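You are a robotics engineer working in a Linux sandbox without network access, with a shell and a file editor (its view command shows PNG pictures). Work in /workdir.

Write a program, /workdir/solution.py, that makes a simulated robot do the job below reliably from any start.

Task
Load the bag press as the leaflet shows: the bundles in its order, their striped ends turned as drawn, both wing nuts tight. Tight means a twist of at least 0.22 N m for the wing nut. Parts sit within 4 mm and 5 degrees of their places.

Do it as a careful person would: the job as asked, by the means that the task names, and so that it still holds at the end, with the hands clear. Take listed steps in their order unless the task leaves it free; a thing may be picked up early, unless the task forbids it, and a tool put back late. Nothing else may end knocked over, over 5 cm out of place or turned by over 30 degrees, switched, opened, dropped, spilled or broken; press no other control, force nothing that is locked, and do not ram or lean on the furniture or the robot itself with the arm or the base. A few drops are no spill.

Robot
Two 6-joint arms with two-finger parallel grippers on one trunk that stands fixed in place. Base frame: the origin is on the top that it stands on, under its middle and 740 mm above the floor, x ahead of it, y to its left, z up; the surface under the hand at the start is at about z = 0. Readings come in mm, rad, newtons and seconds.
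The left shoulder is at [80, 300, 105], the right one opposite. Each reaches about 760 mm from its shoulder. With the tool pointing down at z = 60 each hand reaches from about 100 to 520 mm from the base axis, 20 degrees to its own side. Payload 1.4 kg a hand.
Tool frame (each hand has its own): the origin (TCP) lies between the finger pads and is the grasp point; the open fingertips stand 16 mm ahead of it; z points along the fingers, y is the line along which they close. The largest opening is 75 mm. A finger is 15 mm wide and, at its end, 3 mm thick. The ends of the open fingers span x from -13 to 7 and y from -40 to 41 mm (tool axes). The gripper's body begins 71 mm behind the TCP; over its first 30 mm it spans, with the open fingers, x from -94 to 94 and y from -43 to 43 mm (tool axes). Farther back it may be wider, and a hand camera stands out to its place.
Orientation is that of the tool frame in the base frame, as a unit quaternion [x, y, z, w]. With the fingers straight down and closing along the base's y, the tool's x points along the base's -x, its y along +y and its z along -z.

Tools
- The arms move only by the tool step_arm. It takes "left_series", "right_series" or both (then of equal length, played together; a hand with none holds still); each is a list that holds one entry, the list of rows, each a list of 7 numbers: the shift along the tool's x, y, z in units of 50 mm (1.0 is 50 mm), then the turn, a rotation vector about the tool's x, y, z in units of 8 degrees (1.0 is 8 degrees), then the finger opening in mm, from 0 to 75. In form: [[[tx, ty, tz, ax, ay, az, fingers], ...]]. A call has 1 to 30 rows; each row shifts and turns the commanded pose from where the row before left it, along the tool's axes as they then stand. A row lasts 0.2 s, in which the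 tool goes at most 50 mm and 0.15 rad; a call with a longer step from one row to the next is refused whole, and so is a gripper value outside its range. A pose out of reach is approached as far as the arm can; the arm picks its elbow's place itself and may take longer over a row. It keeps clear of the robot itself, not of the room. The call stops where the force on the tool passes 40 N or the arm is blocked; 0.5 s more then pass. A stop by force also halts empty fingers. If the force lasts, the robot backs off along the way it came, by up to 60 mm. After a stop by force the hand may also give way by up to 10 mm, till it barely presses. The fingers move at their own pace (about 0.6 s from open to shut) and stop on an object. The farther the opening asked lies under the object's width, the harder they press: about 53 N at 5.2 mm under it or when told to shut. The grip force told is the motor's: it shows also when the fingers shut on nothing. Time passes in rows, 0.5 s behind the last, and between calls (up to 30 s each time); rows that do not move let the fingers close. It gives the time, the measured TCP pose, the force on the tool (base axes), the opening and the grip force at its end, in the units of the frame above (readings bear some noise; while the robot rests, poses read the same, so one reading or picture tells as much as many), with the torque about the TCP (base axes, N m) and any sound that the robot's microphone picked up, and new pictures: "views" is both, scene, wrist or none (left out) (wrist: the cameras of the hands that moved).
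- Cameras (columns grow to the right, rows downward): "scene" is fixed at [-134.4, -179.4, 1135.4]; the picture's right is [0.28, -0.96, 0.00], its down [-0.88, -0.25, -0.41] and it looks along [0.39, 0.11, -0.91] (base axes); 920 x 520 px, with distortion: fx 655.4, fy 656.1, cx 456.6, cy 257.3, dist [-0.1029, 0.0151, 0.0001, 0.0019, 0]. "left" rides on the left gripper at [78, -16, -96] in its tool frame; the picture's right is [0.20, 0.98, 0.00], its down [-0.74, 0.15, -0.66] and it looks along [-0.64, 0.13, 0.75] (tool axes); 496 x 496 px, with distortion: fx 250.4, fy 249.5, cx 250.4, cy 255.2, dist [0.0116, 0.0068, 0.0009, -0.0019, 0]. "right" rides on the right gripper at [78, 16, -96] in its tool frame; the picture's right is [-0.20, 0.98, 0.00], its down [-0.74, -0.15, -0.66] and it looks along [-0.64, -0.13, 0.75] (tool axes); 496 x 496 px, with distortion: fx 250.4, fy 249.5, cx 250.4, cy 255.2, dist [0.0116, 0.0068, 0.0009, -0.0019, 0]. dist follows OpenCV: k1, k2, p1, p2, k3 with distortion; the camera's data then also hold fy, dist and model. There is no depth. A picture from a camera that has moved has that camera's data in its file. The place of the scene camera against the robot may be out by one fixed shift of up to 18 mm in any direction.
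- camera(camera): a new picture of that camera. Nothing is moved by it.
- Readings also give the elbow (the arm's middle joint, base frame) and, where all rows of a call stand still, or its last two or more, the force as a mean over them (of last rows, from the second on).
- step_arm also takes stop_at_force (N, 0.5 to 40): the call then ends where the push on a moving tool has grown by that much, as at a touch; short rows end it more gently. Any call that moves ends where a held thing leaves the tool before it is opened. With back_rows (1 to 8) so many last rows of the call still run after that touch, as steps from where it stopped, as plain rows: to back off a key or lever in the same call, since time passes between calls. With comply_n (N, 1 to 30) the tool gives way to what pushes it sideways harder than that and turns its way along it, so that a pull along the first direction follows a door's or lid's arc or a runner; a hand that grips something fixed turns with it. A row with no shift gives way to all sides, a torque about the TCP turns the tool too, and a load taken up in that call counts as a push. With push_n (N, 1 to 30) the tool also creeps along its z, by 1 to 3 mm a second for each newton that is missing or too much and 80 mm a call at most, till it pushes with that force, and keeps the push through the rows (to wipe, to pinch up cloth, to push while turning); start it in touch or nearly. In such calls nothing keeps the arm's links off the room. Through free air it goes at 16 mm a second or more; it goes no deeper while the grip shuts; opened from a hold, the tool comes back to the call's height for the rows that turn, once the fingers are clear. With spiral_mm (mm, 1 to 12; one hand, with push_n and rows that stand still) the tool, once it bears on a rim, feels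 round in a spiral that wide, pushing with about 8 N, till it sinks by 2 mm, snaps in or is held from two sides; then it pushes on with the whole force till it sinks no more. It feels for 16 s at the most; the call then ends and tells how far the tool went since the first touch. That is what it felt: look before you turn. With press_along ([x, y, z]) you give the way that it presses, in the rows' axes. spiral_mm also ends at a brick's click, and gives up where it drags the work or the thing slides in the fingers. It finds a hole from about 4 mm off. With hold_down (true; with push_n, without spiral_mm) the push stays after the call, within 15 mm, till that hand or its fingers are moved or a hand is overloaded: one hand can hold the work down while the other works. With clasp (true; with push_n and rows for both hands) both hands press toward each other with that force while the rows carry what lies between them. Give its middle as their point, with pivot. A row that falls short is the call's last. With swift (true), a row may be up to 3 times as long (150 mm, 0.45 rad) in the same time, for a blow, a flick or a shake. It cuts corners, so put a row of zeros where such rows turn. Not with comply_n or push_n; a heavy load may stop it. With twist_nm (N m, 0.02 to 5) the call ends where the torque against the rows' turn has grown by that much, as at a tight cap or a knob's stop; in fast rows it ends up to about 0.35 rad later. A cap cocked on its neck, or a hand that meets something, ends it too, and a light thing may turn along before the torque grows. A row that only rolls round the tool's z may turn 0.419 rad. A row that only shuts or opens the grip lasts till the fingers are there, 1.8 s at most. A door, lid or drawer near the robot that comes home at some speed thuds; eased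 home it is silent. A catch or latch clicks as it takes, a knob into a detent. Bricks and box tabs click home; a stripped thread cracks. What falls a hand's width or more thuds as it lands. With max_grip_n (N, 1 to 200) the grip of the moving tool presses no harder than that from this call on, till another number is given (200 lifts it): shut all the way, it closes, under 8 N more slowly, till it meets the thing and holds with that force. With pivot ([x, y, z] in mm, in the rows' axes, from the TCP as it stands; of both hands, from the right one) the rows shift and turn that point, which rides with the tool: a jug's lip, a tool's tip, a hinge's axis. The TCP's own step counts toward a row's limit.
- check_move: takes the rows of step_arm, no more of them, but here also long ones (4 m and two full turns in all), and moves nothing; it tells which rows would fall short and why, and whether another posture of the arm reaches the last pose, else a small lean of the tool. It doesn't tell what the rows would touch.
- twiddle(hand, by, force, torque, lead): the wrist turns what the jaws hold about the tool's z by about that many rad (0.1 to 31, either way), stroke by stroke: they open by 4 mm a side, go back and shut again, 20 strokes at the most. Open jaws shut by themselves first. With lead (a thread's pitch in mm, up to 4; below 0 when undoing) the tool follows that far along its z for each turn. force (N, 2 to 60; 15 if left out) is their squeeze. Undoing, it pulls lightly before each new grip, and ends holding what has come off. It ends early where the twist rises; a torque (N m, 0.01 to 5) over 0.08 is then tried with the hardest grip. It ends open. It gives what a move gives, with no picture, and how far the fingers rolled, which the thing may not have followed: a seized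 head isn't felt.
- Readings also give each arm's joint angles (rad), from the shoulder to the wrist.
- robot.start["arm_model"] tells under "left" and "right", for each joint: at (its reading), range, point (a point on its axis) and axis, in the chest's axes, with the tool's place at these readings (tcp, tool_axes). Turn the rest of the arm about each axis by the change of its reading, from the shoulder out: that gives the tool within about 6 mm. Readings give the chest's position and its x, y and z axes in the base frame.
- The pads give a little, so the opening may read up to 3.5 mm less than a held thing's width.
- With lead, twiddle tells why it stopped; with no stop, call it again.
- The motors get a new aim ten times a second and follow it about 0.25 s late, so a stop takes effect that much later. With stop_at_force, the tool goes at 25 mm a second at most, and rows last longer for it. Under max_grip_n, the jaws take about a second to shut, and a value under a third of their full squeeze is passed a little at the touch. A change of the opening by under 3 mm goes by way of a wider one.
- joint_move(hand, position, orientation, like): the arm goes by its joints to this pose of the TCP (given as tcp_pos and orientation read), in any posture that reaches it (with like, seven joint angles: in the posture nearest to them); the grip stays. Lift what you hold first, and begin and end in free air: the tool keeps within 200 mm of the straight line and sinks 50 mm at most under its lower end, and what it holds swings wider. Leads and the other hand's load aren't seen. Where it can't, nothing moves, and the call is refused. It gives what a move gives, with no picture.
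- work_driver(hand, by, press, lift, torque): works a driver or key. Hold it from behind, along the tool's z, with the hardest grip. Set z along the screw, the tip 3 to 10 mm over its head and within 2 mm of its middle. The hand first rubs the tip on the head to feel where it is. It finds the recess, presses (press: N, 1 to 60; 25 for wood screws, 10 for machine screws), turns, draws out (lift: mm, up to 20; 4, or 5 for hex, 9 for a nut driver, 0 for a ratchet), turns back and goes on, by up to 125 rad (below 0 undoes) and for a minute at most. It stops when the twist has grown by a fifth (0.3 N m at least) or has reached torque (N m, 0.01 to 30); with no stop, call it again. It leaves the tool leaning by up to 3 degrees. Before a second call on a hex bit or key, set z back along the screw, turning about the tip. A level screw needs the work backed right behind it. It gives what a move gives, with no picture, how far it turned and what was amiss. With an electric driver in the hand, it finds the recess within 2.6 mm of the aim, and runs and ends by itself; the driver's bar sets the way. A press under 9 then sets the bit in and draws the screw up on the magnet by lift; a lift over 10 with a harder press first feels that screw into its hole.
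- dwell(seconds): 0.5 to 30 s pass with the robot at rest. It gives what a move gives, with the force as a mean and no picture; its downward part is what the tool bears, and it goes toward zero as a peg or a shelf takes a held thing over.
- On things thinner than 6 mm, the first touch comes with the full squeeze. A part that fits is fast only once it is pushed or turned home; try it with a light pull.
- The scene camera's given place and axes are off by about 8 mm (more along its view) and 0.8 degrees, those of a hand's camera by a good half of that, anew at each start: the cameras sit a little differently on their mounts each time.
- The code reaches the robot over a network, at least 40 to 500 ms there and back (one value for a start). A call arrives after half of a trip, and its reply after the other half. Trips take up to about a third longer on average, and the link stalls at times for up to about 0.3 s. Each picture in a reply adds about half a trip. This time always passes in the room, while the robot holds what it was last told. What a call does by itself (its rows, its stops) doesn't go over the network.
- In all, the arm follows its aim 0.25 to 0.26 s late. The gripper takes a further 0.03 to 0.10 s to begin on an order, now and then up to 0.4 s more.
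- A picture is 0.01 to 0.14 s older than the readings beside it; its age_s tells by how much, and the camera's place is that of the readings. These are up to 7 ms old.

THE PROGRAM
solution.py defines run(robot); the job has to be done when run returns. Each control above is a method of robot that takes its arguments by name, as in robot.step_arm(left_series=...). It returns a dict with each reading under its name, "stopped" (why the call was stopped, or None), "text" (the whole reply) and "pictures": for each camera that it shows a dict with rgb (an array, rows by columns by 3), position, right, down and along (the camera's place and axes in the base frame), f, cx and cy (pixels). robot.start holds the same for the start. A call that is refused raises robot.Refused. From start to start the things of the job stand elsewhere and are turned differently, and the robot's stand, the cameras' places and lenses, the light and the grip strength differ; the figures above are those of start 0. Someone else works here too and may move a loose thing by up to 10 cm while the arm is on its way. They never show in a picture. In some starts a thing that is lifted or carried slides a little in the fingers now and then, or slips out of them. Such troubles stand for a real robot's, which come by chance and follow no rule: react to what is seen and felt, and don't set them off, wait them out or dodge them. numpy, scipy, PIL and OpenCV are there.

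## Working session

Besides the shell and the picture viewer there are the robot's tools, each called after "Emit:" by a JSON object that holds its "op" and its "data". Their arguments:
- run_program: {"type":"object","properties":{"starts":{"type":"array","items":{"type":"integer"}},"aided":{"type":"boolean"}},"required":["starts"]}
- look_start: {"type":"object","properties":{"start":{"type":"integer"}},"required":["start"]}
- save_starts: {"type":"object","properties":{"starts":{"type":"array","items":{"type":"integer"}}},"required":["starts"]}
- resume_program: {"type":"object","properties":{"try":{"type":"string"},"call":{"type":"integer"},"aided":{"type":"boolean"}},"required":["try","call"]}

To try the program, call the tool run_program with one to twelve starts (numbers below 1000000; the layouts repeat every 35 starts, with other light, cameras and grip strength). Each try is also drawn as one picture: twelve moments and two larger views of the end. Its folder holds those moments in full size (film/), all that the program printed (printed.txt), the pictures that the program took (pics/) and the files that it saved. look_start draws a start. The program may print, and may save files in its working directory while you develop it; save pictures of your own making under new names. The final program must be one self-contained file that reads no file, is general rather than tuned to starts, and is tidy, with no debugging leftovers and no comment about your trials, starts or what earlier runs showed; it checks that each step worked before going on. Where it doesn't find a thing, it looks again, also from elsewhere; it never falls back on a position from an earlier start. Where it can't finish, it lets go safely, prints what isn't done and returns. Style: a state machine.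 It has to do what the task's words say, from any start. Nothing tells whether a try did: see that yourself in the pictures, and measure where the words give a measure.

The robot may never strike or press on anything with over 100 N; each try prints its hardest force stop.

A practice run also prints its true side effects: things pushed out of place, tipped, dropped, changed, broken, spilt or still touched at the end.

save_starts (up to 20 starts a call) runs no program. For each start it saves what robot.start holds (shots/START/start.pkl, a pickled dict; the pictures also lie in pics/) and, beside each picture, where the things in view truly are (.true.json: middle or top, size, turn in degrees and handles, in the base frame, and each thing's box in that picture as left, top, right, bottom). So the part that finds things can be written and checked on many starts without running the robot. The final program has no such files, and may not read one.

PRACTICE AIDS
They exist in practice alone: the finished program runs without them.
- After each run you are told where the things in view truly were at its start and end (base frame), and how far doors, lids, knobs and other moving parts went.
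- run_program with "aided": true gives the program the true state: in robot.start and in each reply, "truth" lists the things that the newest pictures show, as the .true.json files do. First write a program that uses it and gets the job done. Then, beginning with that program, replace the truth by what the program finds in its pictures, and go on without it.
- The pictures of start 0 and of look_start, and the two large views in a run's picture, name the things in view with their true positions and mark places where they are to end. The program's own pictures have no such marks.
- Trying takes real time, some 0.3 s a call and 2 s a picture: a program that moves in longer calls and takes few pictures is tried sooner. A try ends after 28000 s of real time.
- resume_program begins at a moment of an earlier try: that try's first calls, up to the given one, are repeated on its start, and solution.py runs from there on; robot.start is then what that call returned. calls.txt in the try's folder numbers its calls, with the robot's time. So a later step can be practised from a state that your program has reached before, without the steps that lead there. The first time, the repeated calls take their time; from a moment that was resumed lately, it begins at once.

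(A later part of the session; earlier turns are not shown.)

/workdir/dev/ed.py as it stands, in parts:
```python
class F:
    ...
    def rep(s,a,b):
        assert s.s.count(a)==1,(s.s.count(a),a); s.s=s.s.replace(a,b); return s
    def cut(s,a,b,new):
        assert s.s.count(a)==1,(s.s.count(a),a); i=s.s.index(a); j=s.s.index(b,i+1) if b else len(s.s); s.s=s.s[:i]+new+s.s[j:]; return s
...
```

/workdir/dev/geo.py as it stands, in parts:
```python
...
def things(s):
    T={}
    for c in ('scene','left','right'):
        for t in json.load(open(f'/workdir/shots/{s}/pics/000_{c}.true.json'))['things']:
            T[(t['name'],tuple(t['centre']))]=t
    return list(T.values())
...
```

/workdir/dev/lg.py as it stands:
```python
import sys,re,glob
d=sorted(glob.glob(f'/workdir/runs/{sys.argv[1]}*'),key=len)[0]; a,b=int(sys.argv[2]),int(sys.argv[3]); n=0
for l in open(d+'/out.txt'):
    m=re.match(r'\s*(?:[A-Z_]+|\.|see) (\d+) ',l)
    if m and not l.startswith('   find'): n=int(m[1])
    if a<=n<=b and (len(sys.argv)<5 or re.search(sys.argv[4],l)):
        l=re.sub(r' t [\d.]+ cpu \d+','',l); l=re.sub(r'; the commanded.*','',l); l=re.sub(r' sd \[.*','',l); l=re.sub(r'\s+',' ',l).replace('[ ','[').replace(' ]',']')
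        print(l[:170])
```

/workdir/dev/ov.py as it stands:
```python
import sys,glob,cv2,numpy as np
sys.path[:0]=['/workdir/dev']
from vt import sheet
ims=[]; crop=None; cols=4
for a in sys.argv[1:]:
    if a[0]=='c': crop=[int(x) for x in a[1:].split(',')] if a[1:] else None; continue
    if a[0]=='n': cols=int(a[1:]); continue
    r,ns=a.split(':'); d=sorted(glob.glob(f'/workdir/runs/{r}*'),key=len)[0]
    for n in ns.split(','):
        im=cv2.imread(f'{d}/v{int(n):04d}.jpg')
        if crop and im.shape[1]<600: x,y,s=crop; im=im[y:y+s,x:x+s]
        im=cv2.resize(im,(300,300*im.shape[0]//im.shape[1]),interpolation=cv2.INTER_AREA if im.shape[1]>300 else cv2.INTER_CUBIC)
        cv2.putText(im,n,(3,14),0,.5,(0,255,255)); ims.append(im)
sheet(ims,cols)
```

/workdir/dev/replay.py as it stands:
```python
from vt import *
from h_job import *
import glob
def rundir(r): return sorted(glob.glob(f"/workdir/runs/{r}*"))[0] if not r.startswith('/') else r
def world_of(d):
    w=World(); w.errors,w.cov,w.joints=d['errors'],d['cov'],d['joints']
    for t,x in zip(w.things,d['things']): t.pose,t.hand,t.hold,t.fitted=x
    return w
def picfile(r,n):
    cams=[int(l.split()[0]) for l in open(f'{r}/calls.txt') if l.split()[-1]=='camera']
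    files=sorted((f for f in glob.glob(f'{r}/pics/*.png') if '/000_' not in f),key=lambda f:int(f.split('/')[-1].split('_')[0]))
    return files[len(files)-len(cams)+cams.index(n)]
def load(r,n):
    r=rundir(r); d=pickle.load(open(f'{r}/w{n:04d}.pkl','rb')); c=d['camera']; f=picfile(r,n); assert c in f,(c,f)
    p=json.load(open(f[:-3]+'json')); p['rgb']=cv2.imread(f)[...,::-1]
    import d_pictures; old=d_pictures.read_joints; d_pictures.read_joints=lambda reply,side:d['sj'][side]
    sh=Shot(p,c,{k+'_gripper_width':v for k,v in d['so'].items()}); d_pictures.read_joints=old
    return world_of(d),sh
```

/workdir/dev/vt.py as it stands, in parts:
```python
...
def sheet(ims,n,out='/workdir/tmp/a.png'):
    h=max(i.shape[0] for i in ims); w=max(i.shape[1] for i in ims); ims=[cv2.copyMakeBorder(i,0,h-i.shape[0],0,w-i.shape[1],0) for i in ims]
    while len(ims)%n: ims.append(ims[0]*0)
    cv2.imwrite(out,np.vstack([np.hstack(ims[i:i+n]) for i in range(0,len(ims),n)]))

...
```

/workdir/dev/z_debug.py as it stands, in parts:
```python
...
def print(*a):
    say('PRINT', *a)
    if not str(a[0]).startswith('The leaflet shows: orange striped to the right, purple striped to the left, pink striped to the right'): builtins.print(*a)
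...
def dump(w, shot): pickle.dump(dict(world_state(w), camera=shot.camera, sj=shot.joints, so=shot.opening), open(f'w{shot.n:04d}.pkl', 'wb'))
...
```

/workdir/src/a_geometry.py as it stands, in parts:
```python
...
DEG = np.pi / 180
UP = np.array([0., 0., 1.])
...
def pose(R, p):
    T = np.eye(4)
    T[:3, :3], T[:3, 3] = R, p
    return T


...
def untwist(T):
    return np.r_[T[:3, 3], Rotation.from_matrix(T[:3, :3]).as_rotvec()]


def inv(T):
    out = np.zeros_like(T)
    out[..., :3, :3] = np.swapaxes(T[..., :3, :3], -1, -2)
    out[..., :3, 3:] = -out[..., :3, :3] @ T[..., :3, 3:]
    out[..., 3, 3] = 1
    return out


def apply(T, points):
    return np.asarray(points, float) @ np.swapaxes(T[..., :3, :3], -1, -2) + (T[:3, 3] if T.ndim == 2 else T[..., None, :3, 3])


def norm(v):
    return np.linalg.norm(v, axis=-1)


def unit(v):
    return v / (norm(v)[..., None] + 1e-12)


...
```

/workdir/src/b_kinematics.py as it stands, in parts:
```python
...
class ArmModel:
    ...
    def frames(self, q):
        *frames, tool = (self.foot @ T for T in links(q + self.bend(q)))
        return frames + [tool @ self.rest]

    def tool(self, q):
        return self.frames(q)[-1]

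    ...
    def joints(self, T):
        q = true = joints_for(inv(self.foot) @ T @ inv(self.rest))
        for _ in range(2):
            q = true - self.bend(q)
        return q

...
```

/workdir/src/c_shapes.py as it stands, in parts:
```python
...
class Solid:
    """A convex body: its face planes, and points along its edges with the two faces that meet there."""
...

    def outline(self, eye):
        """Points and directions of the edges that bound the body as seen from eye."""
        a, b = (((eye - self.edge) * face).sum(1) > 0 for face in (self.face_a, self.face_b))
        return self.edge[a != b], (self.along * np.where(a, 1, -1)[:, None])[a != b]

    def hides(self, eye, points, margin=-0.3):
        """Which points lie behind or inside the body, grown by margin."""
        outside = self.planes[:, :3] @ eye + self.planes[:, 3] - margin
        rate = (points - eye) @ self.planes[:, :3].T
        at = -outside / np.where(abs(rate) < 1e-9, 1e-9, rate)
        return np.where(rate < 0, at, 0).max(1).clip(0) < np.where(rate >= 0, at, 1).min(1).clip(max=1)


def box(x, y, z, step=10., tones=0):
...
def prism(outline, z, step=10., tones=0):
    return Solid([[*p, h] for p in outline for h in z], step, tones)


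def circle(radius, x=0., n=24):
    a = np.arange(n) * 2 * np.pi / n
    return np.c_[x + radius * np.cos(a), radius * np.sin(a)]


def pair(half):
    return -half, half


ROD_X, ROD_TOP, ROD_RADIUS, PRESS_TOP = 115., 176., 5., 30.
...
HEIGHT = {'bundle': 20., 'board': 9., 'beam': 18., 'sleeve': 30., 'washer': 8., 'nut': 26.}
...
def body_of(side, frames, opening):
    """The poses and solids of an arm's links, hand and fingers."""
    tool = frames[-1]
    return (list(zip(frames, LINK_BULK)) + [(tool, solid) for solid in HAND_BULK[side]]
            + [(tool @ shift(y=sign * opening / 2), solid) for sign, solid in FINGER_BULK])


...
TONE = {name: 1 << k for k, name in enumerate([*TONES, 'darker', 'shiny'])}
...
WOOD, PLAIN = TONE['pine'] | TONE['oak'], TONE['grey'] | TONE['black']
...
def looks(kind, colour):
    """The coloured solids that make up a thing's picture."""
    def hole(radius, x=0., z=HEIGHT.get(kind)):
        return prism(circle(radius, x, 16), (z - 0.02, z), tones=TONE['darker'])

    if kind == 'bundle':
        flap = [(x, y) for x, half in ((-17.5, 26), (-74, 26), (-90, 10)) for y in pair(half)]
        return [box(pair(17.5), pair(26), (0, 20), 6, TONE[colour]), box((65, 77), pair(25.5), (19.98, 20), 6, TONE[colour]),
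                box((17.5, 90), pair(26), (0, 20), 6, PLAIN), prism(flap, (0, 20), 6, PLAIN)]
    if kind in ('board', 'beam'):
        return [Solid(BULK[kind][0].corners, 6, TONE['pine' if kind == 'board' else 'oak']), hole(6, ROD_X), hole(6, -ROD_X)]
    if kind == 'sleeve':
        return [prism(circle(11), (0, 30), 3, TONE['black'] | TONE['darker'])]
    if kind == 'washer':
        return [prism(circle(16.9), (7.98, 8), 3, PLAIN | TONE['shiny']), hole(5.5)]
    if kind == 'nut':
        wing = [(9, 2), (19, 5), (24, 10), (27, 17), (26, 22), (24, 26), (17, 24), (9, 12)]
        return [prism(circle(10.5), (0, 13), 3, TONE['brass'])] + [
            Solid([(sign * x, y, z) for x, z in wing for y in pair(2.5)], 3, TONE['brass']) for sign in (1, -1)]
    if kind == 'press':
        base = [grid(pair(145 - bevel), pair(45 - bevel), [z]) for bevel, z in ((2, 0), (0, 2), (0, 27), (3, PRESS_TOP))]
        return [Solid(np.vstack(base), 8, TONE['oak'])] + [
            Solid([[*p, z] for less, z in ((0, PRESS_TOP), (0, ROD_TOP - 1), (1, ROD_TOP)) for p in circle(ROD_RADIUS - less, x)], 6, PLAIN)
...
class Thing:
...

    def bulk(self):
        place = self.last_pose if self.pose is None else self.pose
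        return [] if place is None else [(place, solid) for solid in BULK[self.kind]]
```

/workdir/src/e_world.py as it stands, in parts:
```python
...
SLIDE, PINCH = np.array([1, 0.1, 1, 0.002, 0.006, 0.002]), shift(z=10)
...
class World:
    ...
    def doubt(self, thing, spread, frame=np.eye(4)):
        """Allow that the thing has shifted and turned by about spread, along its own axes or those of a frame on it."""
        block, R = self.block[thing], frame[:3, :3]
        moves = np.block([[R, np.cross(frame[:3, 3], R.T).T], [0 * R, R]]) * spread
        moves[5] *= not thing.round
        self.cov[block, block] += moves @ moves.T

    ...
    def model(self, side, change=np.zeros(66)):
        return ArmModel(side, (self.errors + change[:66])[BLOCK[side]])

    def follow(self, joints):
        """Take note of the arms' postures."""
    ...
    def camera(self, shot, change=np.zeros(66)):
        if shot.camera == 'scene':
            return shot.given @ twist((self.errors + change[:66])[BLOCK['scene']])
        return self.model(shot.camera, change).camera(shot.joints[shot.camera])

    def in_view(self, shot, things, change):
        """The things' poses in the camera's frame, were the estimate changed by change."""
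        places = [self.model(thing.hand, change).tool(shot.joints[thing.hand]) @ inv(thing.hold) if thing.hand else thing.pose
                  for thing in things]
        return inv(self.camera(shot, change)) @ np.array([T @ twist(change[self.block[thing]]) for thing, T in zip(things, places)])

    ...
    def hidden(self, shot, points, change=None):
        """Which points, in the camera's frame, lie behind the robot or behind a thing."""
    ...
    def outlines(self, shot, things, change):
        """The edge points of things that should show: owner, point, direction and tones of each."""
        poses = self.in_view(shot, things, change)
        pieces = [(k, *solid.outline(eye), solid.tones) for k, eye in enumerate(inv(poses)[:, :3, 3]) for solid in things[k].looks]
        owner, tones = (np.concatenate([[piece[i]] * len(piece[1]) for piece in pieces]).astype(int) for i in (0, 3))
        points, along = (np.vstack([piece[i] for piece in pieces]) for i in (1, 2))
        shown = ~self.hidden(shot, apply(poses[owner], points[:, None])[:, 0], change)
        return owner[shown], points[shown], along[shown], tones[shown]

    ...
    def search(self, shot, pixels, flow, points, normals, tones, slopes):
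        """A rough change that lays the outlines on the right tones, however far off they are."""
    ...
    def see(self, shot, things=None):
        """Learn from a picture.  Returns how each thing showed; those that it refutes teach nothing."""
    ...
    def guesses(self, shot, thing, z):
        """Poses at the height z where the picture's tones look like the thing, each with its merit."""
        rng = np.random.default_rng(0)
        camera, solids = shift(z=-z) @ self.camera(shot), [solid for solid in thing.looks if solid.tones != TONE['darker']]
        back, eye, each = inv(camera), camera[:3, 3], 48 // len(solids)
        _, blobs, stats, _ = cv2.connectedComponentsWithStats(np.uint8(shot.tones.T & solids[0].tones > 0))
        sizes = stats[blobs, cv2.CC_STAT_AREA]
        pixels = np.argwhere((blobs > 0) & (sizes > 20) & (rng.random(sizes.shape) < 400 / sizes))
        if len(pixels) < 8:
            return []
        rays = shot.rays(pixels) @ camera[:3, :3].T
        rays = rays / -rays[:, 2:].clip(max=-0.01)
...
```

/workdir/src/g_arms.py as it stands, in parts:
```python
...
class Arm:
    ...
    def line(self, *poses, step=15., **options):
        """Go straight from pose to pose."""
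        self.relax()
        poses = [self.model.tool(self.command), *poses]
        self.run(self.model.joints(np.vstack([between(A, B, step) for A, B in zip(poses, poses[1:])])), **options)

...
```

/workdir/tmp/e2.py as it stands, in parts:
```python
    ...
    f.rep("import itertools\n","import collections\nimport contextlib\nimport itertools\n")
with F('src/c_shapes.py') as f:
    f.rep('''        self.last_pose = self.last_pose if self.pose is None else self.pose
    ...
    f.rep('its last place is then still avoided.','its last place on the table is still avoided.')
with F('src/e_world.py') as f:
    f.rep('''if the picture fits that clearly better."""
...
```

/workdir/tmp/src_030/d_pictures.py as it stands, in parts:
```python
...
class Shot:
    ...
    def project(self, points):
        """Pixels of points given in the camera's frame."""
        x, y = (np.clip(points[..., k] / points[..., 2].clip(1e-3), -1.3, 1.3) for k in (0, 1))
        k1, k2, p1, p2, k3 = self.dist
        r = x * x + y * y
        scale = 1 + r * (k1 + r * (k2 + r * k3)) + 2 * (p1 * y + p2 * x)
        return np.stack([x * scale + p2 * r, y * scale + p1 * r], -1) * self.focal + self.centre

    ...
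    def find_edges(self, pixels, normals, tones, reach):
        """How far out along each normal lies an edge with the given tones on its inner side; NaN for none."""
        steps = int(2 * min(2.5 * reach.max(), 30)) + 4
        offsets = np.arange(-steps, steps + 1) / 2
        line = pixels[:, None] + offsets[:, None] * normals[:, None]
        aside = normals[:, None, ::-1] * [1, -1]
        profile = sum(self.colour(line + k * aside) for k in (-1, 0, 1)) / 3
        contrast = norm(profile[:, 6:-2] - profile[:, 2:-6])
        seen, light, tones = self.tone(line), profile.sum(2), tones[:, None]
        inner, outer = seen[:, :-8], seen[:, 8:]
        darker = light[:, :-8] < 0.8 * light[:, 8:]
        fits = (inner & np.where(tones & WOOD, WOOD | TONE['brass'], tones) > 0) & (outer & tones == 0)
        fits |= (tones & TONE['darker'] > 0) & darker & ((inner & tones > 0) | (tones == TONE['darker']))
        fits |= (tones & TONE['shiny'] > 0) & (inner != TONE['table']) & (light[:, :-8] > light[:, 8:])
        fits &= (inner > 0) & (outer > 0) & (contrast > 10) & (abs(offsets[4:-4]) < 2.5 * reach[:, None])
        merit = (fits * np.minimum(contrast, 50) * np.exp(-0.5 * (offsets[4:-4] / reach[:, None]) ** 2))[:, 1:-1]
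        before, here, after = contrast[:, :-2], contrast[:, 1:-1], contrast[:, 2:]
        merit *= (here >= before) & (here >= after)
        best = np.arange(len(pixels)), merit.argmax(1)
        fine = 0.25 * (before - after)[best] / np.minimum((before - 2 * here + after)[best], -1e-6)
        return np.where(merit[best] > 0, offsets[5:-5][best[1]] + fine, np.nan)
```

```bash
cd /workdir && export OMP_NUM_THREADS=1; cat > dev/holds.py <<'E'
from replay import *
import re
def episodes(run,kinds=('nut',)):
    for d in sorted(glob.glob(f'/workdir/runs/{run}*')):
        cur=None
        for l in open(d+'/out.txt'):
            p=l.split()
            if l.startswith('TAKE'): cur=dict(dir=d,take=int(p[1]),kind=p[6],looks=[],tilt=[]) if p[6] in kinds else None; st='TAKE'
            elif cur and l.startswith('   see') and p[2]!='scene': cur['looks'].append(int(p[1]))
            elif cur and l.startswith(('BRING','THREAD')):
                st=p[0]; m=re.search(r'true \[.*?\] (\S+) (\S+)',l); cur['tilt'].append(m[2] if m else '?')
            elif cur and l.startswith(('LOWER','START_NUT')):
                if st=='THREAD': yield cur
                cur=None
def state(d,n): return world_of(pickle.load(open(f'{d}/w{n:04d}.pkl','rb')))
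def err(wend,hold):
    t=next(t for t in wend.parts if t.hand); T=wend.model(t.hand).tool(wend.joints[t.hand]); P=T@inv(hold)
    rods=apply(wend.press.pose,[(x,0,P[2,3]) for x in pair(ROD_X)]); r=rods[norm(rods-P[:3,3]).argmin()]
    y=unit(T[:3,1]*[1,1,0]); x=np.cross(y,UP); e=P[:3,3]-r
    return np.array([e@x,e@y])
if __name__=='__main__':
  for e in episodes(sys.argv[1],sys.argv[2:]):
    w0,w1=state(e['dir'],e['looks'][0]),state(e['dir'],e['looks'][-1]); t0=next(t for t in w0.parts if t.hand); t1=next(t for t in w1.parts if t.hand)
    print(e['dir'].split('/')[-1],e['take'],e['kind'],len(e['looks']),'take',err(w1,t0.hold).round(1),'end',err(w1,t1.hold).round(1),'change',(untwist(t0.hold@inv(t1.hold))*[1,1,1,57,57,57]).round(1),'tilt',*e['tilt'])
E
cd dev; python holds.py 03[04] nut;python holds.py 03[04] washer;  python holds.py 03[04] sleeve | cut -c1-75
```

```text
030_start1 423 nut 2 take [-0.1  2.9] end [-0.4  2.7] change [-0.3 -0.1 -0.1 -0.   0.2  0.3] tilt 1 0
030_start1 474 nut 2 take [2.1 1.4] end [2. 1.] change [-0.2 -0.4 -0.   0.   0.1  1.7] tilt 0 1
030_start20 404 nut 2 take [-2.3  1.9] end [-2.4  2.5] change [ 0.1 -0.6 -0.1 -0.   0.  -4.2] tilt 1 0
034_start20 518 nut 4 take [ 0.1 -1. ] end [-0.6 -0.1] change [-0.8  0.7  1.7 -0.1 -0.1 -0.3] tilt 1 0
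034_start20 552 nut 12 take [ 0.8 -0.6] end [ 2.2 -1.1] change [ 1.3 -0.6 -0.9  0.4  2.7 -0.1] tilt 0 1
034_start24 480 nut 15 take [-1.2  1.4] end [-0.9  0.8] change [-0.3  0.6 -0.1  1.7  1.  -0.6] tilt 0 4
034_start24 644 nut 4 take [0.4 0.9] end [0.2 0.3] change [ 0.1  0.6 -0.1  0.2 -0.4 -4.9] tilt 1 1
034_start29 880 nut 4 take [-0.3  0.1] end [-0.4  1. ] change [-0.1  0.8 -0.1 -0.4  0.7 -1.9] tilt 0 0
034_start29 970 nut 4 take [-0.5 -0.5] end [-0.3 -0.2] change [ 0.1  0.4 -0.3 -0.2  0.7 -1.3] tilt 0 0
034_start32 596 nut 4 take [-0.6  0.2] end [0.2 0.7] change [-0.8 -0.5  0.6  0.3 -0.3 -2.5] tilt 0 0
034_start32 639 nut 13 take [0.6 1.4] end [3.1 1.5] change [-2.5 -0.6 -0.2  0.3 -3.3 -6.2] tilt 0 0
034_start6 675 nut 5 take [-0.1 -1.2] end [0.3 0.7] change [ 0.3  1.9 -0.1 -0.5  1.3  0.2] tilt 1 1
034_start6 717 nut 4 take [-0.7 -0.8] end [0.3 0.4] change [ 1.   1.3  0.5 -0.3  1.2 -0.4] tilt 1 0
030_start1 359 washer 2 take [ 3. -0.] end [2.7 0.3] change [-0.3  0.3  0.1 -0.1 -0.1 -0. ] tilt 0 1
030_start1 391 washer 2 take [-1.1 -3.6] end [-0.6 -2. ] change [ 0.7 -1.6  0.3  0.1  0.3 -0. ] tilt 0 1
030_start20 333 washer 2 take [0.6 2.8] end [1.1 2. ] change [-0.9 -0.2  0.2 -0.2  0.1 -0. ] tilt 0 0
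030_start20 363 washer 2 take [ 2.4 -0.7] end [ 2.9 -0.3] change [-0.4 -0.5  0.1  0.1  0.2 -0. ] tilt 0 1
034_start20 417 washer 5 take [-0.7  0.4] end [-0.9 -0.3] change [ 0.1  0.8  0.8  0.   0.4 -0. ] tilt 0 0
034_start20 445 washer 6 take [ 0.  -0.4] end [-0.1 -0.6] change [ 0.   0.3  0.5  0.   0.1 -0. ] tilt 0 0
034_start24 391 washer 5 take [0.7 0.3] end [-0.   0.2] change [-0.2 -0.8  0.4  0.2  0.1 -0. ] tilt 1 0
034_start24 425 washer 5 take [-0.   0.1] end [-0.3  0.2] change [-0.3 -0.   1.6 -0.  -0.4  0. ] tilt 0 1
034_start29 587 washer 6 take [0.  0.7] end [ 0.3 -0. ] change [ 0.6 -0.4  1.9  3.6 -3.7 -0. ] tilt 0 1 6
034_start29 624 washer 5 take [-0.3 -0.2] end [-0.5 -0.3] change [-0.2 -0.   1.5 -0.  -0.2 -0. ] tilt 0 0
034_start32 504 washer 6 take [-0.6  1.9] end [-0.6  0.3] change [ 0.8  1.4  0.4  0.   0.3 -0. ] tilt 0 0
034_start32 543 washer 7 take [-0.7  0.2] end [-0.9  0.1] change [-0.2 -0.1  0.  -0.1 -0.1  0. ] tilt 0 1
034_start4 483 washer 5 take [-0.1 -0.1] end [-0.3  0.2] change [-0.2  0.2  0.3 -0.2  0.2 -0. ] tilt 0 0
034_start6 484 washer 15 take [16.6 -0.9] end [ 7.8 -1.1] change [-6.9  5.6  1.2  9.3 13.  -1.7] tilt 2 2
034_start6 623 washer 6 take [-0.3  0. ] end [-1.1 -0.2] change [ 0.7  0.3  0.9 -0.1  0.5  0. ] tilt 0 1
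030_start1 297 sleeve 2 take [0.1 0.5] end [0.4 0.1] change [-0.5  0.1 -0. 
030_start1 330 sleeve 2 take [-0.8  0.9] end [0.3 1. ] change [ 0.6  0.9  0
030_start20 272 sleeve 2 take [1.1 0.7] end [1.6 0.3] change [-0.6 -0.2  0.
030_start20 300 sleeve 2 take [-0.2  0.4] end [ 0.3 -0.2] change [-0.7 -0.6
034_start2 344 sleeve 7 take [-2.4  1.4] end [-0.3  0.4] change [-2.3 -0.2 
034_start20 332 sleeve 5 take [0.3 0.8] end [1.  1.1] change [ 0.2 -0.7 -0.
034_start20 382 sleeve 5 take [-1.4 -0.3] end [-0.2 -0.3] change [ 0.  -1.1
034_start24 323 sleeve 5 take [ 0.  -0.7] end [ 0.8 -0.3] change [-0.7 -0.5
034_start24 357 sleeve 5 take [ 0.4 -1.3] end [0.5 0.3] change [-0.2  1.6  
034_start29 349 sleeve 5 take [-0.3  1.1] end [-0.   0.2] change [-0.5  0.7
034_start29 403 sleeve 5 take [-0.1 -1.4] end [ 0.4 -1.3] change [ 0.1 -0.5
034_start3 373 sleeve 5 take [-1.2 -0. ] end [-0.6 -0.3] change [ 0.2 -0.6 
034_start32 387 sleeve 5 take [0.4 0.5] end [0.3 0.6] change [ 0.  -0.1 -1.
034_start32 443 sleeve 5 take [ 0.4 -0.4] end [ 0.9 -0.5] change [ 0.1 -0.4
034_start4 385 sleeve 5 take [-0.9  0.3] end [-0.1  1.1] change [-0.5 -1.1 
034_start4 421 sleeve 5 take [-1.4  0.3] end [-0.1 -1.2] change [ 1.7  1.  
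034_start6 368 sleeve 5 take [0.8 0.1] end [0.4 0.2] change [ 0.1 -0.3  0.4
034_start6 402 sleeve 5 take [-0.3 -0.6] end [-0.5  0.9] change [ 1.1  1.1 
```

```bash
cd /workdir && python dev/lg.py 034_start29 650 672 'see|SLID|UNS|^[A-Z]|carry' | cut -c1-135;  python dev/lg.py 034_start24 446 487 'see|SLID|UNS|^TA|^BR|^TH|carry' | cut -c1-135; python dev/ov.py c170,170,180 034_start29:663,666,668,670 034_start24:483,485 034_start32:642,646
```

```text
 see 650 left 5 pur?(222,0.00,0.00) pin?(60,0.00,0.00) bea?(566,0.37,0.00) was(167,1.00,0.00) sle?(114,0.00,0.00) [-0.2 -0.3 0.2 -0. -0
INSPECT 650 washer [280.2 -5.4 156.3] rel [114.5 0.4 156.2 -0. 0. -49.8] true [280.0, -15.0, 160.0] -4.0 0 156.0 
NEXT_STEP 650 washer [280.2 -5.4 156.3] rel [114.5 0.4 156.2 -0. 0. -49.8] true [280.0, -15.0, 160.0] -4.0 0 156.0 
PLAN 650 
APPROACH 650 nut [450.4 125. 0.] rel [-9.3 175.5 -0.1 0. 0. 66.2] true [455.0, 109.0, 13.0] -23.0 0 0.0 
 carry left True [3.4 0.7 -19.9 2.1 -19.8 11.8] [271. 223.9 172.] roll -0 
 see 653 left 2 nut(227,0.78,0.00) [0. -0.5 0. -0. 0. -0.2] 
DESCEND 653 nut [450.2 124.5 0.] rel [-8.8 175.3 -0.1 0. 0. 66.] true [455.0, 109.0, 13.0] -23.0 0 0.0 
 see 655 left 2 nut(244,0.67,0.00) [0.6 -0.6 0. -0. 0. 0.] 
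 see 661 left 2 nut(262,0.53,0.00) [0.2 1.1 0. -0. -0. 0.6] 
TAKE 661 nut [451.2 124.7 0.] rel [-9. 176.3 -0.1 0. 0. 66.6] true [455.0, 109.0, 13.0] -23.0 0 0.0 
 see 664 left 2 nut(177,0.62,0.08) [-1.2 -1.7 0.2 0. -0.3 3.2] 
BRING 664 nut [448.5 124. 53.7] rel [-8.4 173.6 53.6 0.1 0.1 69.8] true [454.0, 108.0, 66.0] -23.0 1 53.0 
 SLID 666 [-4.3 1.3 2.7 2.3 8.1 -0.3] 
 see 666 left 8 pre?(119,0.38,0.00) nut(195,0.79,0.00) sle?(133,0.12,0.00) [-0.6 0.1 0.3 -0.1 -0. -0.2] 
BRING 666 nut [266. 222.1 217.8] rel [-113.3 -5.1 217.8 -7.5 7. 118.5] true [279.0, 215.0, 227.0] 27.0 1 214.0 
 see 668 left 7 pre?(105,0.38,0.00) pin?(24,0.00,0.00) nut(194,0.76,0.00) sle?(151,0.26,0.02) [-0.4 0.1 0.1 -0. 0. -0.1] 
 see 670 left 8 pre?(106,0.45,0.00) nut(197,0.78,0.00) sle?(163,0.38,0.05) [-0.2 0. 0.2 -0. 0. -0.1] 
THREAD 670 nut [269.1 224.4 182.6] rel [-115.5 -1.9 182.5 0. 0.4 119.1] true [282.0, 217.0, 192.0] 28.0 8 175.0 
 see 448 right 6 was(171,1.00,0.00) sle?(117,0.00,0.00) [-0.1 0.1 0.2 0. -0. 0.] 
 carry left True [-4.4 -0. -20. -37.2 -0. -175.2] [285.8 61.8 172.] roll -0 
 see 452 left 8 nut(223,0.67,0.03) [-0.3 0.1 0. -0. -0. -0.4] 
 see 454 left 9 nut(234,0.66,0.02) [-0.1 -0.2 0. -0. -0. 0.2] 
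 see 460 left 8 nut(258,0.56,0.09) was?(44,0.42,0.00) [-1.1 -0.4 0. 0. 0. -3.3] 
 carry left True [-4.4 -0. -20. -37.2 -0. -175.2] [285.8 61.8 172.] roll -0 
 see 463 left 9 nut(229,0.70,0.03) [0.5 0.7 -0. -0. -0. 2.4] 
 see 465 left 8 nut(239,0.64,0.05) [-0.2 -0.2 0. -0. 0. 0.] 
 see 470 left 6 nut?(257,0.53,0.13) was?(38,0.34,0.00) [-1.6 -0.7 0. 0. -0. -2.9] 
 carry left True [-4.4 -0. -20. -37.2 -0. -175.2] [285.8 61.8 172.] roll -0 
 see 473 left 9 nut(228,0.73,0.03) [2. 1.1 0. -0. -0. 2.7] 
 see 475 left 9 nut(239,0.65,0.03) [0.1 -0.3 0. -0. 0. 0.2] 
 see 480 left 5 pin?(35,0.34,0.00) nut?(257,0.50,0.13) was?(38,0.34,0.00) [-0.8 -0.5 0. 0. -0. -2.5] 
TAKE 480 nut [389.5 -17.5 0.] rel [-37.4 105. -0. 0. 0. 169.] true [385.0, -11.0, 13.0] -97.0 0 0.0 
 SLID 483 [4. 0. 0.4 0.3 -4.6 0.6] 
 see 483 left 9 nut(204,0.66,0.06) [0.8 0.2 0.5 0. 0.3 0.1] 
BRING 483 nut [389.5 -12.9 53.2] rel [-42.1 104.9 53.2 6.6 0. 169.6] true [384.0, -11.0, 66.0] -97.0 0 52.0 
 see 485 left 9 nut?(201,0.46,0.00) sle?(143,0.14,0.05) [-0. 0.1 0. 0.2 -0. -0.1] 
 see 487 left 9 nut(201,0.54,0.00) was?(132,0.43,0.00) sle?(153,0.05,0.00) [-0.1 0.1 0.1 0.2 0.2 -0.1] 
THREAD 487 nut [284.4 62.4 183.4] rel [-115.6 -1.4 183.4 -0. -0.1 -109.7] true [280.0, 65.0, 195.0] -18.0 4 180.0 [ WARN:0@0.415] global loadsave.cpp:275 findDecoder imread_('/workdir/runs/034_start29/v0663.jpg'): can't open/read file: check file path/integrity
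Traceback (most recent call last):
  File "/workdir/dev/ov.py", line 11, in <module>
    if crop and im.shape[1]<600: x,y,s=crop; im=im[y:y+s,x:x+s]
                ^^^^^^^^
AttributeError: 'NoneType' object has no attribute 'shape'
```

View /workdir/tmp/a.png

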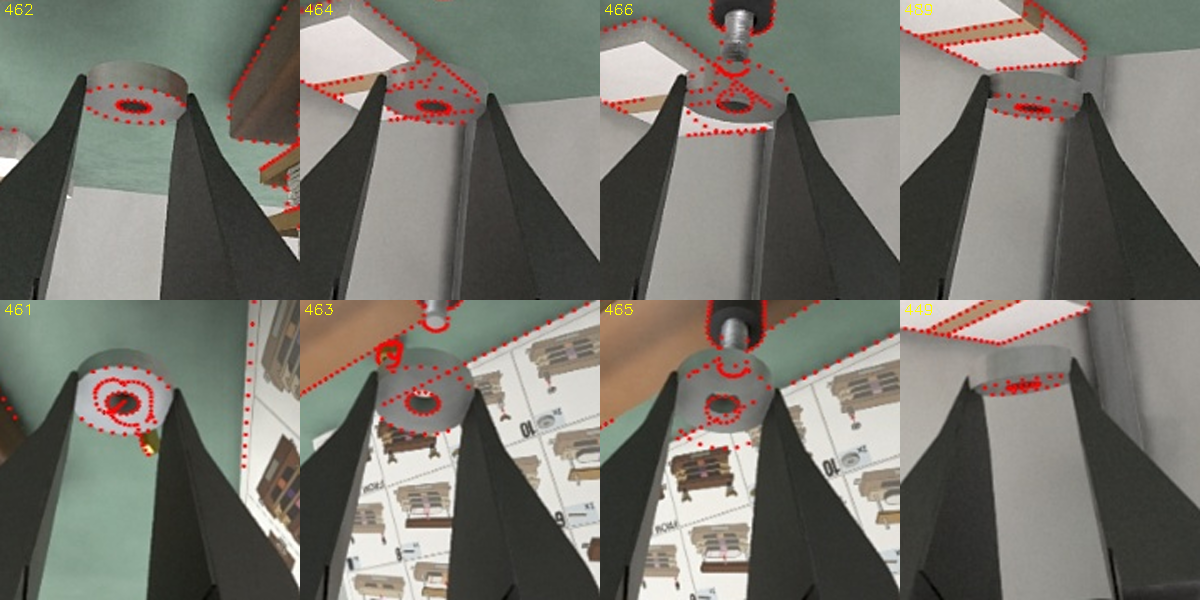

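```bash
cd /workdir && export OMP_NUM_THREADS=1; cat > dev/zoom.py <<'E'
from replay import *
def edges(w,sh,t,sc=5,half=45):
    w.follow(sh.joints); z=np.zeros(len(w.cov)); o,p,a,tones=w.outlines(sh,[t],z); M=w.in_view(sh,[t],z)[0]
    uv=sh.project(apply(M,p)); tg=sh.project(apply(M,p+.01*a))-uv; nr=unit(tg)[:,::-1]*[-1,1]
    off=sh.find_edges(uv,nr,tones,np.full(len(uv),2.))
    c=(sh.project(apply(M,[0,0,HEIGHT[t.kind]/2]))).round().astype(int)-half
    im=(255*(np.clip(sh.rgb[...,::-1],0,255)/255)**.7).astype(np.uint8)
    im=cv2.resize(cv2.getRectSubPix(im,(2*half,2*half),(float(c[0]+half-.5),float(c[1]+half-.5))),None,fx=sc,fy=sc,interpolation=cv2.INTER_CUBIC)
    P=lambda u:tuple(((u-c+.5)*sc-.5).round().astype(int).tolist())
    for u,n,f in zip(uv,nr,off):
        cv2.circle(im,P(u),2,(0,0,255) if np.isfinite(f) else (255,0,255),-1)
        if np.isfinite(f): cv2.line(im,P(u),P(u+n*f),(255,255,0),1)
    return im
if __name__=='__main__':
    ims=[]
    for a in sys.argv[2:]:
        r,ns=a.split(':')
        for n in ns.split(','):
            w,sh=load(r,int(n)); w.follow(sh.joints); T=w.model(sh.camera).tool(sh.joints[sh.camera])
            t=min((t for t in w.parts if t.kind==sys.argv[1] and t.pose is not None),key=lambda t:norm(t.pose[:3,3]-T[:3,3]))
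            im=edges(w,sh,t,4,46); cv2.putText(im,n,(3,14),0,.5,(0,255,255)); ims.append(im)
    sheet(ims,3)
E
sed -i 's/def rundir(r): return sorted(glob.glob(f"\/workdir\/runs\/{r}\*"))\[0\]/def rundir(r): return sorted(glob.glob(f"\/workdir\/runs\/{r}*"),key=len)[0]/' dev/replay.py; cd dev; python zoom.py nut 034_start24:454,460,480 034_start29:655,661,664
```

```text
(no output)
```

View /workdir/tmp/a.png

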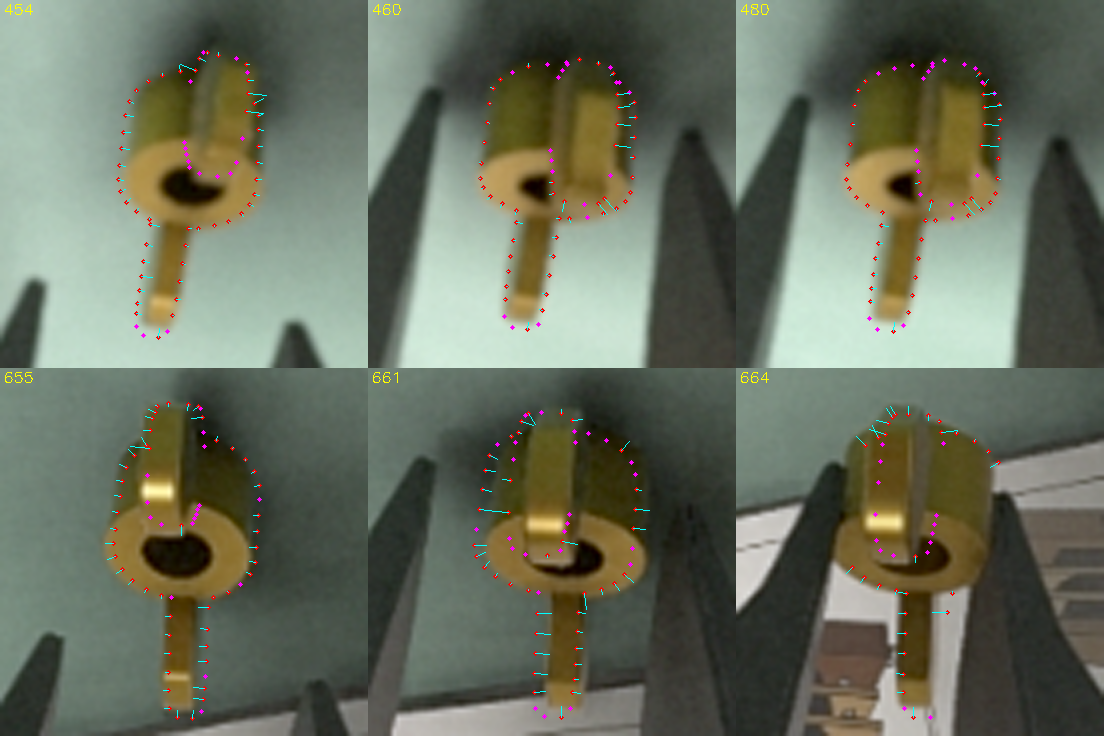

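```bash
cd /workdir/dev && export OMP_NUM_THREADS=1; sed -i 's/im=edges(w,sh,t,4,46)/im=edges(w,sh,t,3,46)/; s/sheet(ims,3)/sheet(ims,4)/' zoom.py; python zoom.py washer 034_start6:451,459,464 034_start4:458 034_start29:444,449,592 034_start24:448
```

```text
(no output)
```

View /workdir/tmp/a.png

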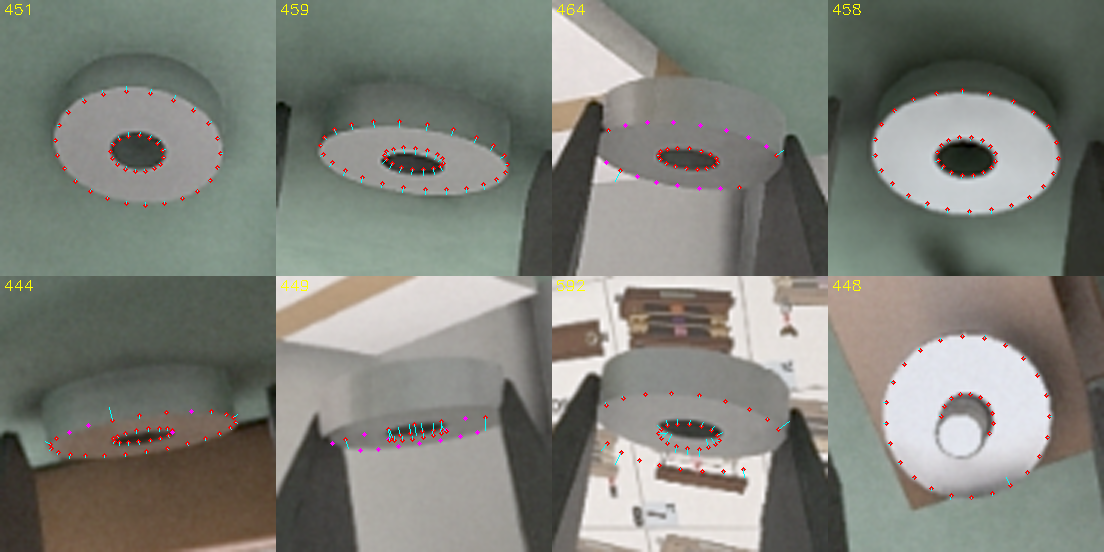

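```bash
cd /workdir/dev && export OMP_NUM_THREADS=1; cat > ../tmp/l3.py <<'E'
import sys; sys.path[:0]=['/workdir/dev']
from holds import *
for d in sorted(glob.glob('/workdir/runs/034*')):
    cur=None;o=[]
    for l in open(d+'/out.txt'):
        p=l.split()
        if l.startswith('TAKE'): cur=dict(take=int(p[1]),looks=[],k=p[6][:3]) if p[6] not in ('nut','washer','sleeve') else None
        elif cur and l.startswith('   see') and p[2]!='scene': cur['looks'].append(int(p[1]))
        elif cur and l.startswith(('LOWER','THREAD','RECOVER')):
            if cur['looks']:
                w0=state(d,cur['take']); side=None; H=[]
                for n in cur['looks']:
                    w=state(d,n); t=next(t for t in w.parts if t.hand); H.append(t.hold); k=w.things.index(t); side=t.hand
                h0=inv(w0.things[k].pose)@w0.model(side).tool(w0.joints[side])
                o.append(f"{cur['k']}{abs(h0[0,3]):.0f}:"+','.join('%.0f'%(untwist(inv(h0@PINCH)@h@PINCH)[4]/DEG) for h in H)+'/%.0f'%(apply(H[-1]@PINCH,[0,0,0])-apply(h0@PINCH,[0,0,0]))[2])
            cur=None
    print(d[-7:],*o)
E
python ../tmp/l3.py
```

```text
_start2 ora53:-0,4,4/0 boa54:0,0,-0/-1 pur1:-0,0/-1 pur53:0,0/-0 boa55:-0,-0,-0/-1 pin40:0,-5,-5/0 bea21:-0,-2,-2/2
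start20 ora53:0,0/-0 boa54:-0,-0,-0/1 pur32:0,1/1 boa46:-0,-0,-0/-1 pin56:-0,-0/-1 bea21:-0,-2,-2/3
start24 ora53:-0,0/-1 boa53:0,0,0/-0 pur54:0,0/-0 boa39:-0,-0,-0/-1 pin1:-0,0/-0 pin41:-0,0/-0 bea24:-0,-0,-0/-1
start29 ora54:0,0/-1 boa52:0,-0,-0/-1 pur0:0,0/-1 pur53:-0,0/-1 boa53:-0,-0,-0/-0 pin1:1,-0/-0 pin40:0,0/-0 bea21:0,0,0/-0
_start3 ora53:-0,0/-0 boa53:-4,-4,-1/1 pur53:-0,0/-2 boa53:-0,-0,-0/0 pin1:-0,-0/-1 pin39:0,0/-0 bea21:-0,-0,-0/-0
start32 ora1:-0,2/1 ora53:0,0/-0 boa52:0,0,-0/0 pur0:1,0/0 pur53:-0,3,3/-2 boa54:-0,-0,0/0 pin40:0,-4,-4/0 bea21:0,0,0/-0
_start4 ora53:0,0/-1 boa49:-0/-0 pur8:-0,-0/-0 pur53:0,0/-1 boa47:-0,-0,-0/-1 pin1:0,2/3 pin33:0,-2,-2/-0 bea23:-0,0,0/-1
_start6 ora52:-0,0/-1 boa52:-0,-0,-0/0 pur49:0,0/-0 boa44:-0,-0,-0/-0 pin7:-0,-0/0 pin50:0,0/-0 bea46:0,0/0 bea27:0,0,0/-1
```

```bash
cd /workdir/dev && export OMP_NUM_THREADS=1; cat > ../tmp/l4.py <<'E'
import sys; sys.path[:0]=['/workdir/dev']
from zoom import *
from holds import state
items=[]
for d in sorted(glob.glob('/workdir/runs/034*')):
    for f in sorted(glob.glob(d+'/v*.jpg')):
        n=int(f[-8:-4]); x=pickle.load(open(f'{d}/w{n:04d}.pkl','rb'))
        if x['camera']=='scene': continue
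        w=world_of(x); w.follow(x['sj']); C=w.model(x['camera']).camera(x['sj'][x['camera']])
        for k,t in enumerate(w.things):
            if t.kind=='nut' and t.pose is not None:
                e=apply(inv(t.pose),C[:3,3]); c=apply(inv(C),t.pose[:3,3])
                if norm(e)<200 and c[2]>0 and abs(c[:2]/c[2]).max()<.75: items.append((d,n,k,'hand' if t.hand else 'rod' if t.fitted else 'table',e))
pickle.dump(items,open('/workdir/tmp/nuts.pkl','wb')); print(collections.Counter(i[3] for i in items))
side=sorted((i for i in items if i[3]!='hand'),key=lambda i:-abs(unit(i[4])[1]))
ims=[];seen=set()
for d,n,k,_,e in side:
    if (d,k) in seen: continue
    seen.add((d,k)); w,sh=load(d,n); ims.append(edges(w,sh,w.things[k],3,62))
    if len(ims)==3: break
sheet(ims,3)
E
python ../tmp/l4.py
```

```text
Counter({'rod': 270, 'table': 99, 'hand': 91})
```

View /workdir/tmp/a.png

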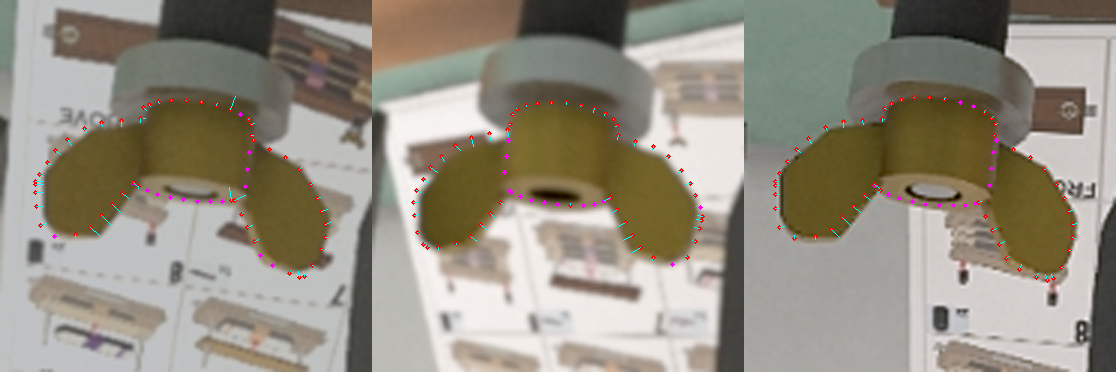

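```bash
cd /workdir && export OMP_NUM_THREADS=1; cat > tmp/e.py <<'E'
import sys; sys.path[:0]=['/workdir/dev']
from ed import F
with F('src/c_shapes.py') as f:
    f.rep('''return [prism(circle(16.9), (7.98, 8), 3, PLAIN | TONE['shiny']), hole(5.5)]''','''return [prism(circle(16.9), (7.98, 8), 3, PLAIN | TONE['shiny']), hole(5.5), prism(circle(16.9, n=12), (0, 8))]''')
    f.rep('''    """The coloured solids that make up a thing's picture."""''','''    """The solids that make up a thing's picture.  Those without tones only hide what is behind them."""''')
    f.rep('''    def bulk(self):
''','''    def outline(self, eye):
        """Points, directions and tones of the edges that show from eye."""
        pieces = []
        for solid in (solid for solid in self.looks if solid.tones):
            points, along = solid.outline(eye)
            shown = np.ones(len(points), bool)
            for twin in (twin for twin in self.looks if twin is not solid and twin.tones == solid.tones):
                shown &= ~twin.hides(eye, 2 * points - eye)
            pieces.append((points[shown], along[shown], np.full(shown.sum(), solid.tones)))
        return [np.concatenate(column) for column in zip(*pieces)]

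    def bulk(self):
''')
with F('src/d_pictures.py') as f:
    f.rep('''(inner != TONE['table']) & (light[:, :-8] > light[:, 8:])''','''(inner != TONE['table']) & ~(darker & (outer == TONE['table']))''')
with F('src/e_world.py') as f:
    f.cut("        pieces = [(k, *solid.outline(eye)","        shown = ~self.hidden(shot, apply(poses[owner]",'''        pieces = [thing.outline(eye) for thing, eye in zip(things, inv(poses)[:, :3, 3])]
        owner = np.repeat(range(len(things)), [len(points) for points, _, _ in pieces])
        points, along, tones = map(np.concatenate, zip(*pieces))
''')
    f.rep("if solid.tones != TONE['darker']]","if solid.tones & ~TONE['darker']]")
E
cat dev/ed.py; python tmp/e.py; sed -n '/def outlines/,/def fit/p' src/e_world.py
cat > dev/fitnut.py <<'E'
from replay import *
items=pickle.load(open('/workdir/tmp/nuts.pkl','rb')); rng=np.random.default_rng(1)
pick=[i for kind,n in (('table',35),('rod',45),('hand',15)) for i in [x for x in [items[k] for k in rng.permutation(len(items))] if x[3]==kind][:n]]
data=[(*load(d,n),k) for d,n,k,*_ in pick]
def model(p):
    R,H,t,r=p[:4]; wing=p[4:].reshape(-1,2)
    return [prism(circle(R),(0,H),3,TONE['brass']),prism(circle(r,0,16),(H-.02,H),tones=TONE['darker'])]+[Solid([(s*x,y,z) for x,z in wing for y in pair(t)],3,TONE['brass']) for s in (1,-1)]
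def refit(L):
    F=[]
    for w,sh,k in data:
        t=w.things[k]; t.looks=L; w.follow(sh.joints); w.doubt(t,[1,1,.5*(t.pose[2,3]>5),0,0,.05]); F.append(w.see(sh,[t])[t].found)
    return np.mean(F)
def cost(L):
    c=[]
    for w,sh,k in data:
        t=w.things[k]; t.looks=L; M=w.M; p,a,tones=t.outline(inv(M)[:3,3]); keep=np.ones(len(p),bool)
        for s in L: keep&=~s.hides(inv(M)[:3,3],p)
        uv=sh.project(apply(M,p)); keep&=w.mask[tuple(uv.round().astype(int).clip(0,495).T[::-1])]==0
        tg=100*(sh.project(apply(M,p+.01*a))-uv)[keep]
        if keep.sum()<5: continue
        off=sh.find_edges(uv[keep],unit(tg)[:,::-1]*[-1,1],tones[keep],np.full(keep.sum(),1.5)); wt=norm(tg)
        c.append((np.nan_to_num(abs(off),nan=1.5).clip(max=1.5)@wt)/wt.sum())
    return np.mean(c)
p=np.r_[10.5,13,2.1,5,9,2.5,18.5,5.5,24,11,26.3,17,26,22,23,25.3,18,24,9,10]
for rnd,step in enumerate((.8,.5,.3,.2)):
    print('found',refit(model(p)),flush=True)
    for w,sh,k in data:
        w.M=w.in_view(sh,[w.things[k]],np.zeros(len(w.cov)))[0]; w.mask=np.zeros((496,496),np.uint8)
        for T,s in body_of(sh.camera,w.model(sh.camera).frames(sh.joints[sh.camera]),sh.opening[sh.camera])[-4:-2]:
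            cv2.fillConvexPoly(w.mask,cv2.convexHull(sh.project(apply(inv(w.camera(sh))@T,s.corners)).astype(np.int32)),1)
        w.mask=cv2.dilate(w.mask,np.ones((5,5),np.uint8))
    best=cost(model(p))
    for i in range(len(p)):
        if i in (4,len(p)-2): continue
        for s in (1,-1):
            q=p.copy(); q[i]+=s*step*(.4 if i<4 else 1); c=cost(model(q))
            if c<best: best,p=c,q; break
    print(best,p.round(2).tolist(),flush=True)
print('found',refit(model(p)))
E
cd dev; time python fitnut.py
```

```text
class F:
    def __init__(s,p): s.p='/workdir/'+p; s.s=open(s.p).read()
    def rep(s,a,b):
        assert s.s.count(a)==1,(s.s.count(a),a); s.s=s.s.replace(a,b); return s
    def cut(s,a,b,new):
        assert s.s.count(a)==1,(s.s.count(a),a); i=s.s.index(a); j=s.s.index(b,i+1) if b else len(s.s); s.s=s.s[:i]+new+s.s[j:]; return s
    def __enter__(s): return s
    def __exit__(s,e,*a):
        if e is None: open(s.p,'w').write(s.s)
    def outlines(self, shot, things, change):
        """The edge points of things that should show: owner, point, direction and tones of each."""
        poses = self.in_view(shot, things, change)
        pieces = [thing.outline(eye) for thing, eye in zip(things, inv(poses)[:, :3, 3])]
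        owner = np.repeat(range(len(things)), [len(points) for points, _, _ in pieces])
        points, along, tones = map(np.concatenate, zip(*pieces))
        shown = ~self.hidden(shot, apply(poses[owner], points[:, None])[:, 0], change)
        return owner[shown], points[shown], along[shown], tones[shown]

    def fit(self, shot, things, within=np.inf):
found 0.7498758187206745
0.7333232263080351 [10.5, 13.32, 2.42, 5.32, 9.0, 2.5, 19.3, 5.5, 24.0, 11.0, 26.3, 16.2, 25.2, 22.8, 22.2, 25.3, 17.2, 24.8, 9.0, 10.8]
found 0.8015461485776401
0.6078569779802107 [10.5, 13.52, 2.42, 5.12, 9.0, 2.0, 19.3, 5.5, 24.0, 11.0, 26.8, 15.7, 25.2, 22.8, 22.7, 25.3, 16.7, 24.8, 9.0, 11.3]
found 0.8164702747647311
0.5615460024082254 [10.5, 13.64, 2.42, 5.12, 9.0, 2.0, 19.3, 5.5, 24.0, 11.0, 26.8, 15.7, 25.2, 22.8, 23.0, 25.3, 16.4, 24.8, 9.0, 11.6]
found 0.8232224576289509
0.5398535598587205 [10.5, 13.72, 2.34, 5.2, 9.0, 2.0, 19.3, 5.5, 24.0, 10.8, 26.8, 15.5, 25.4, 22.8, 23.0, 25.3, 16.2, 25.0, 9.0, 11.8]
found 0.8224873298519775
real	0m45.018s
user	0m43.663s
sys	0m0.941s
```

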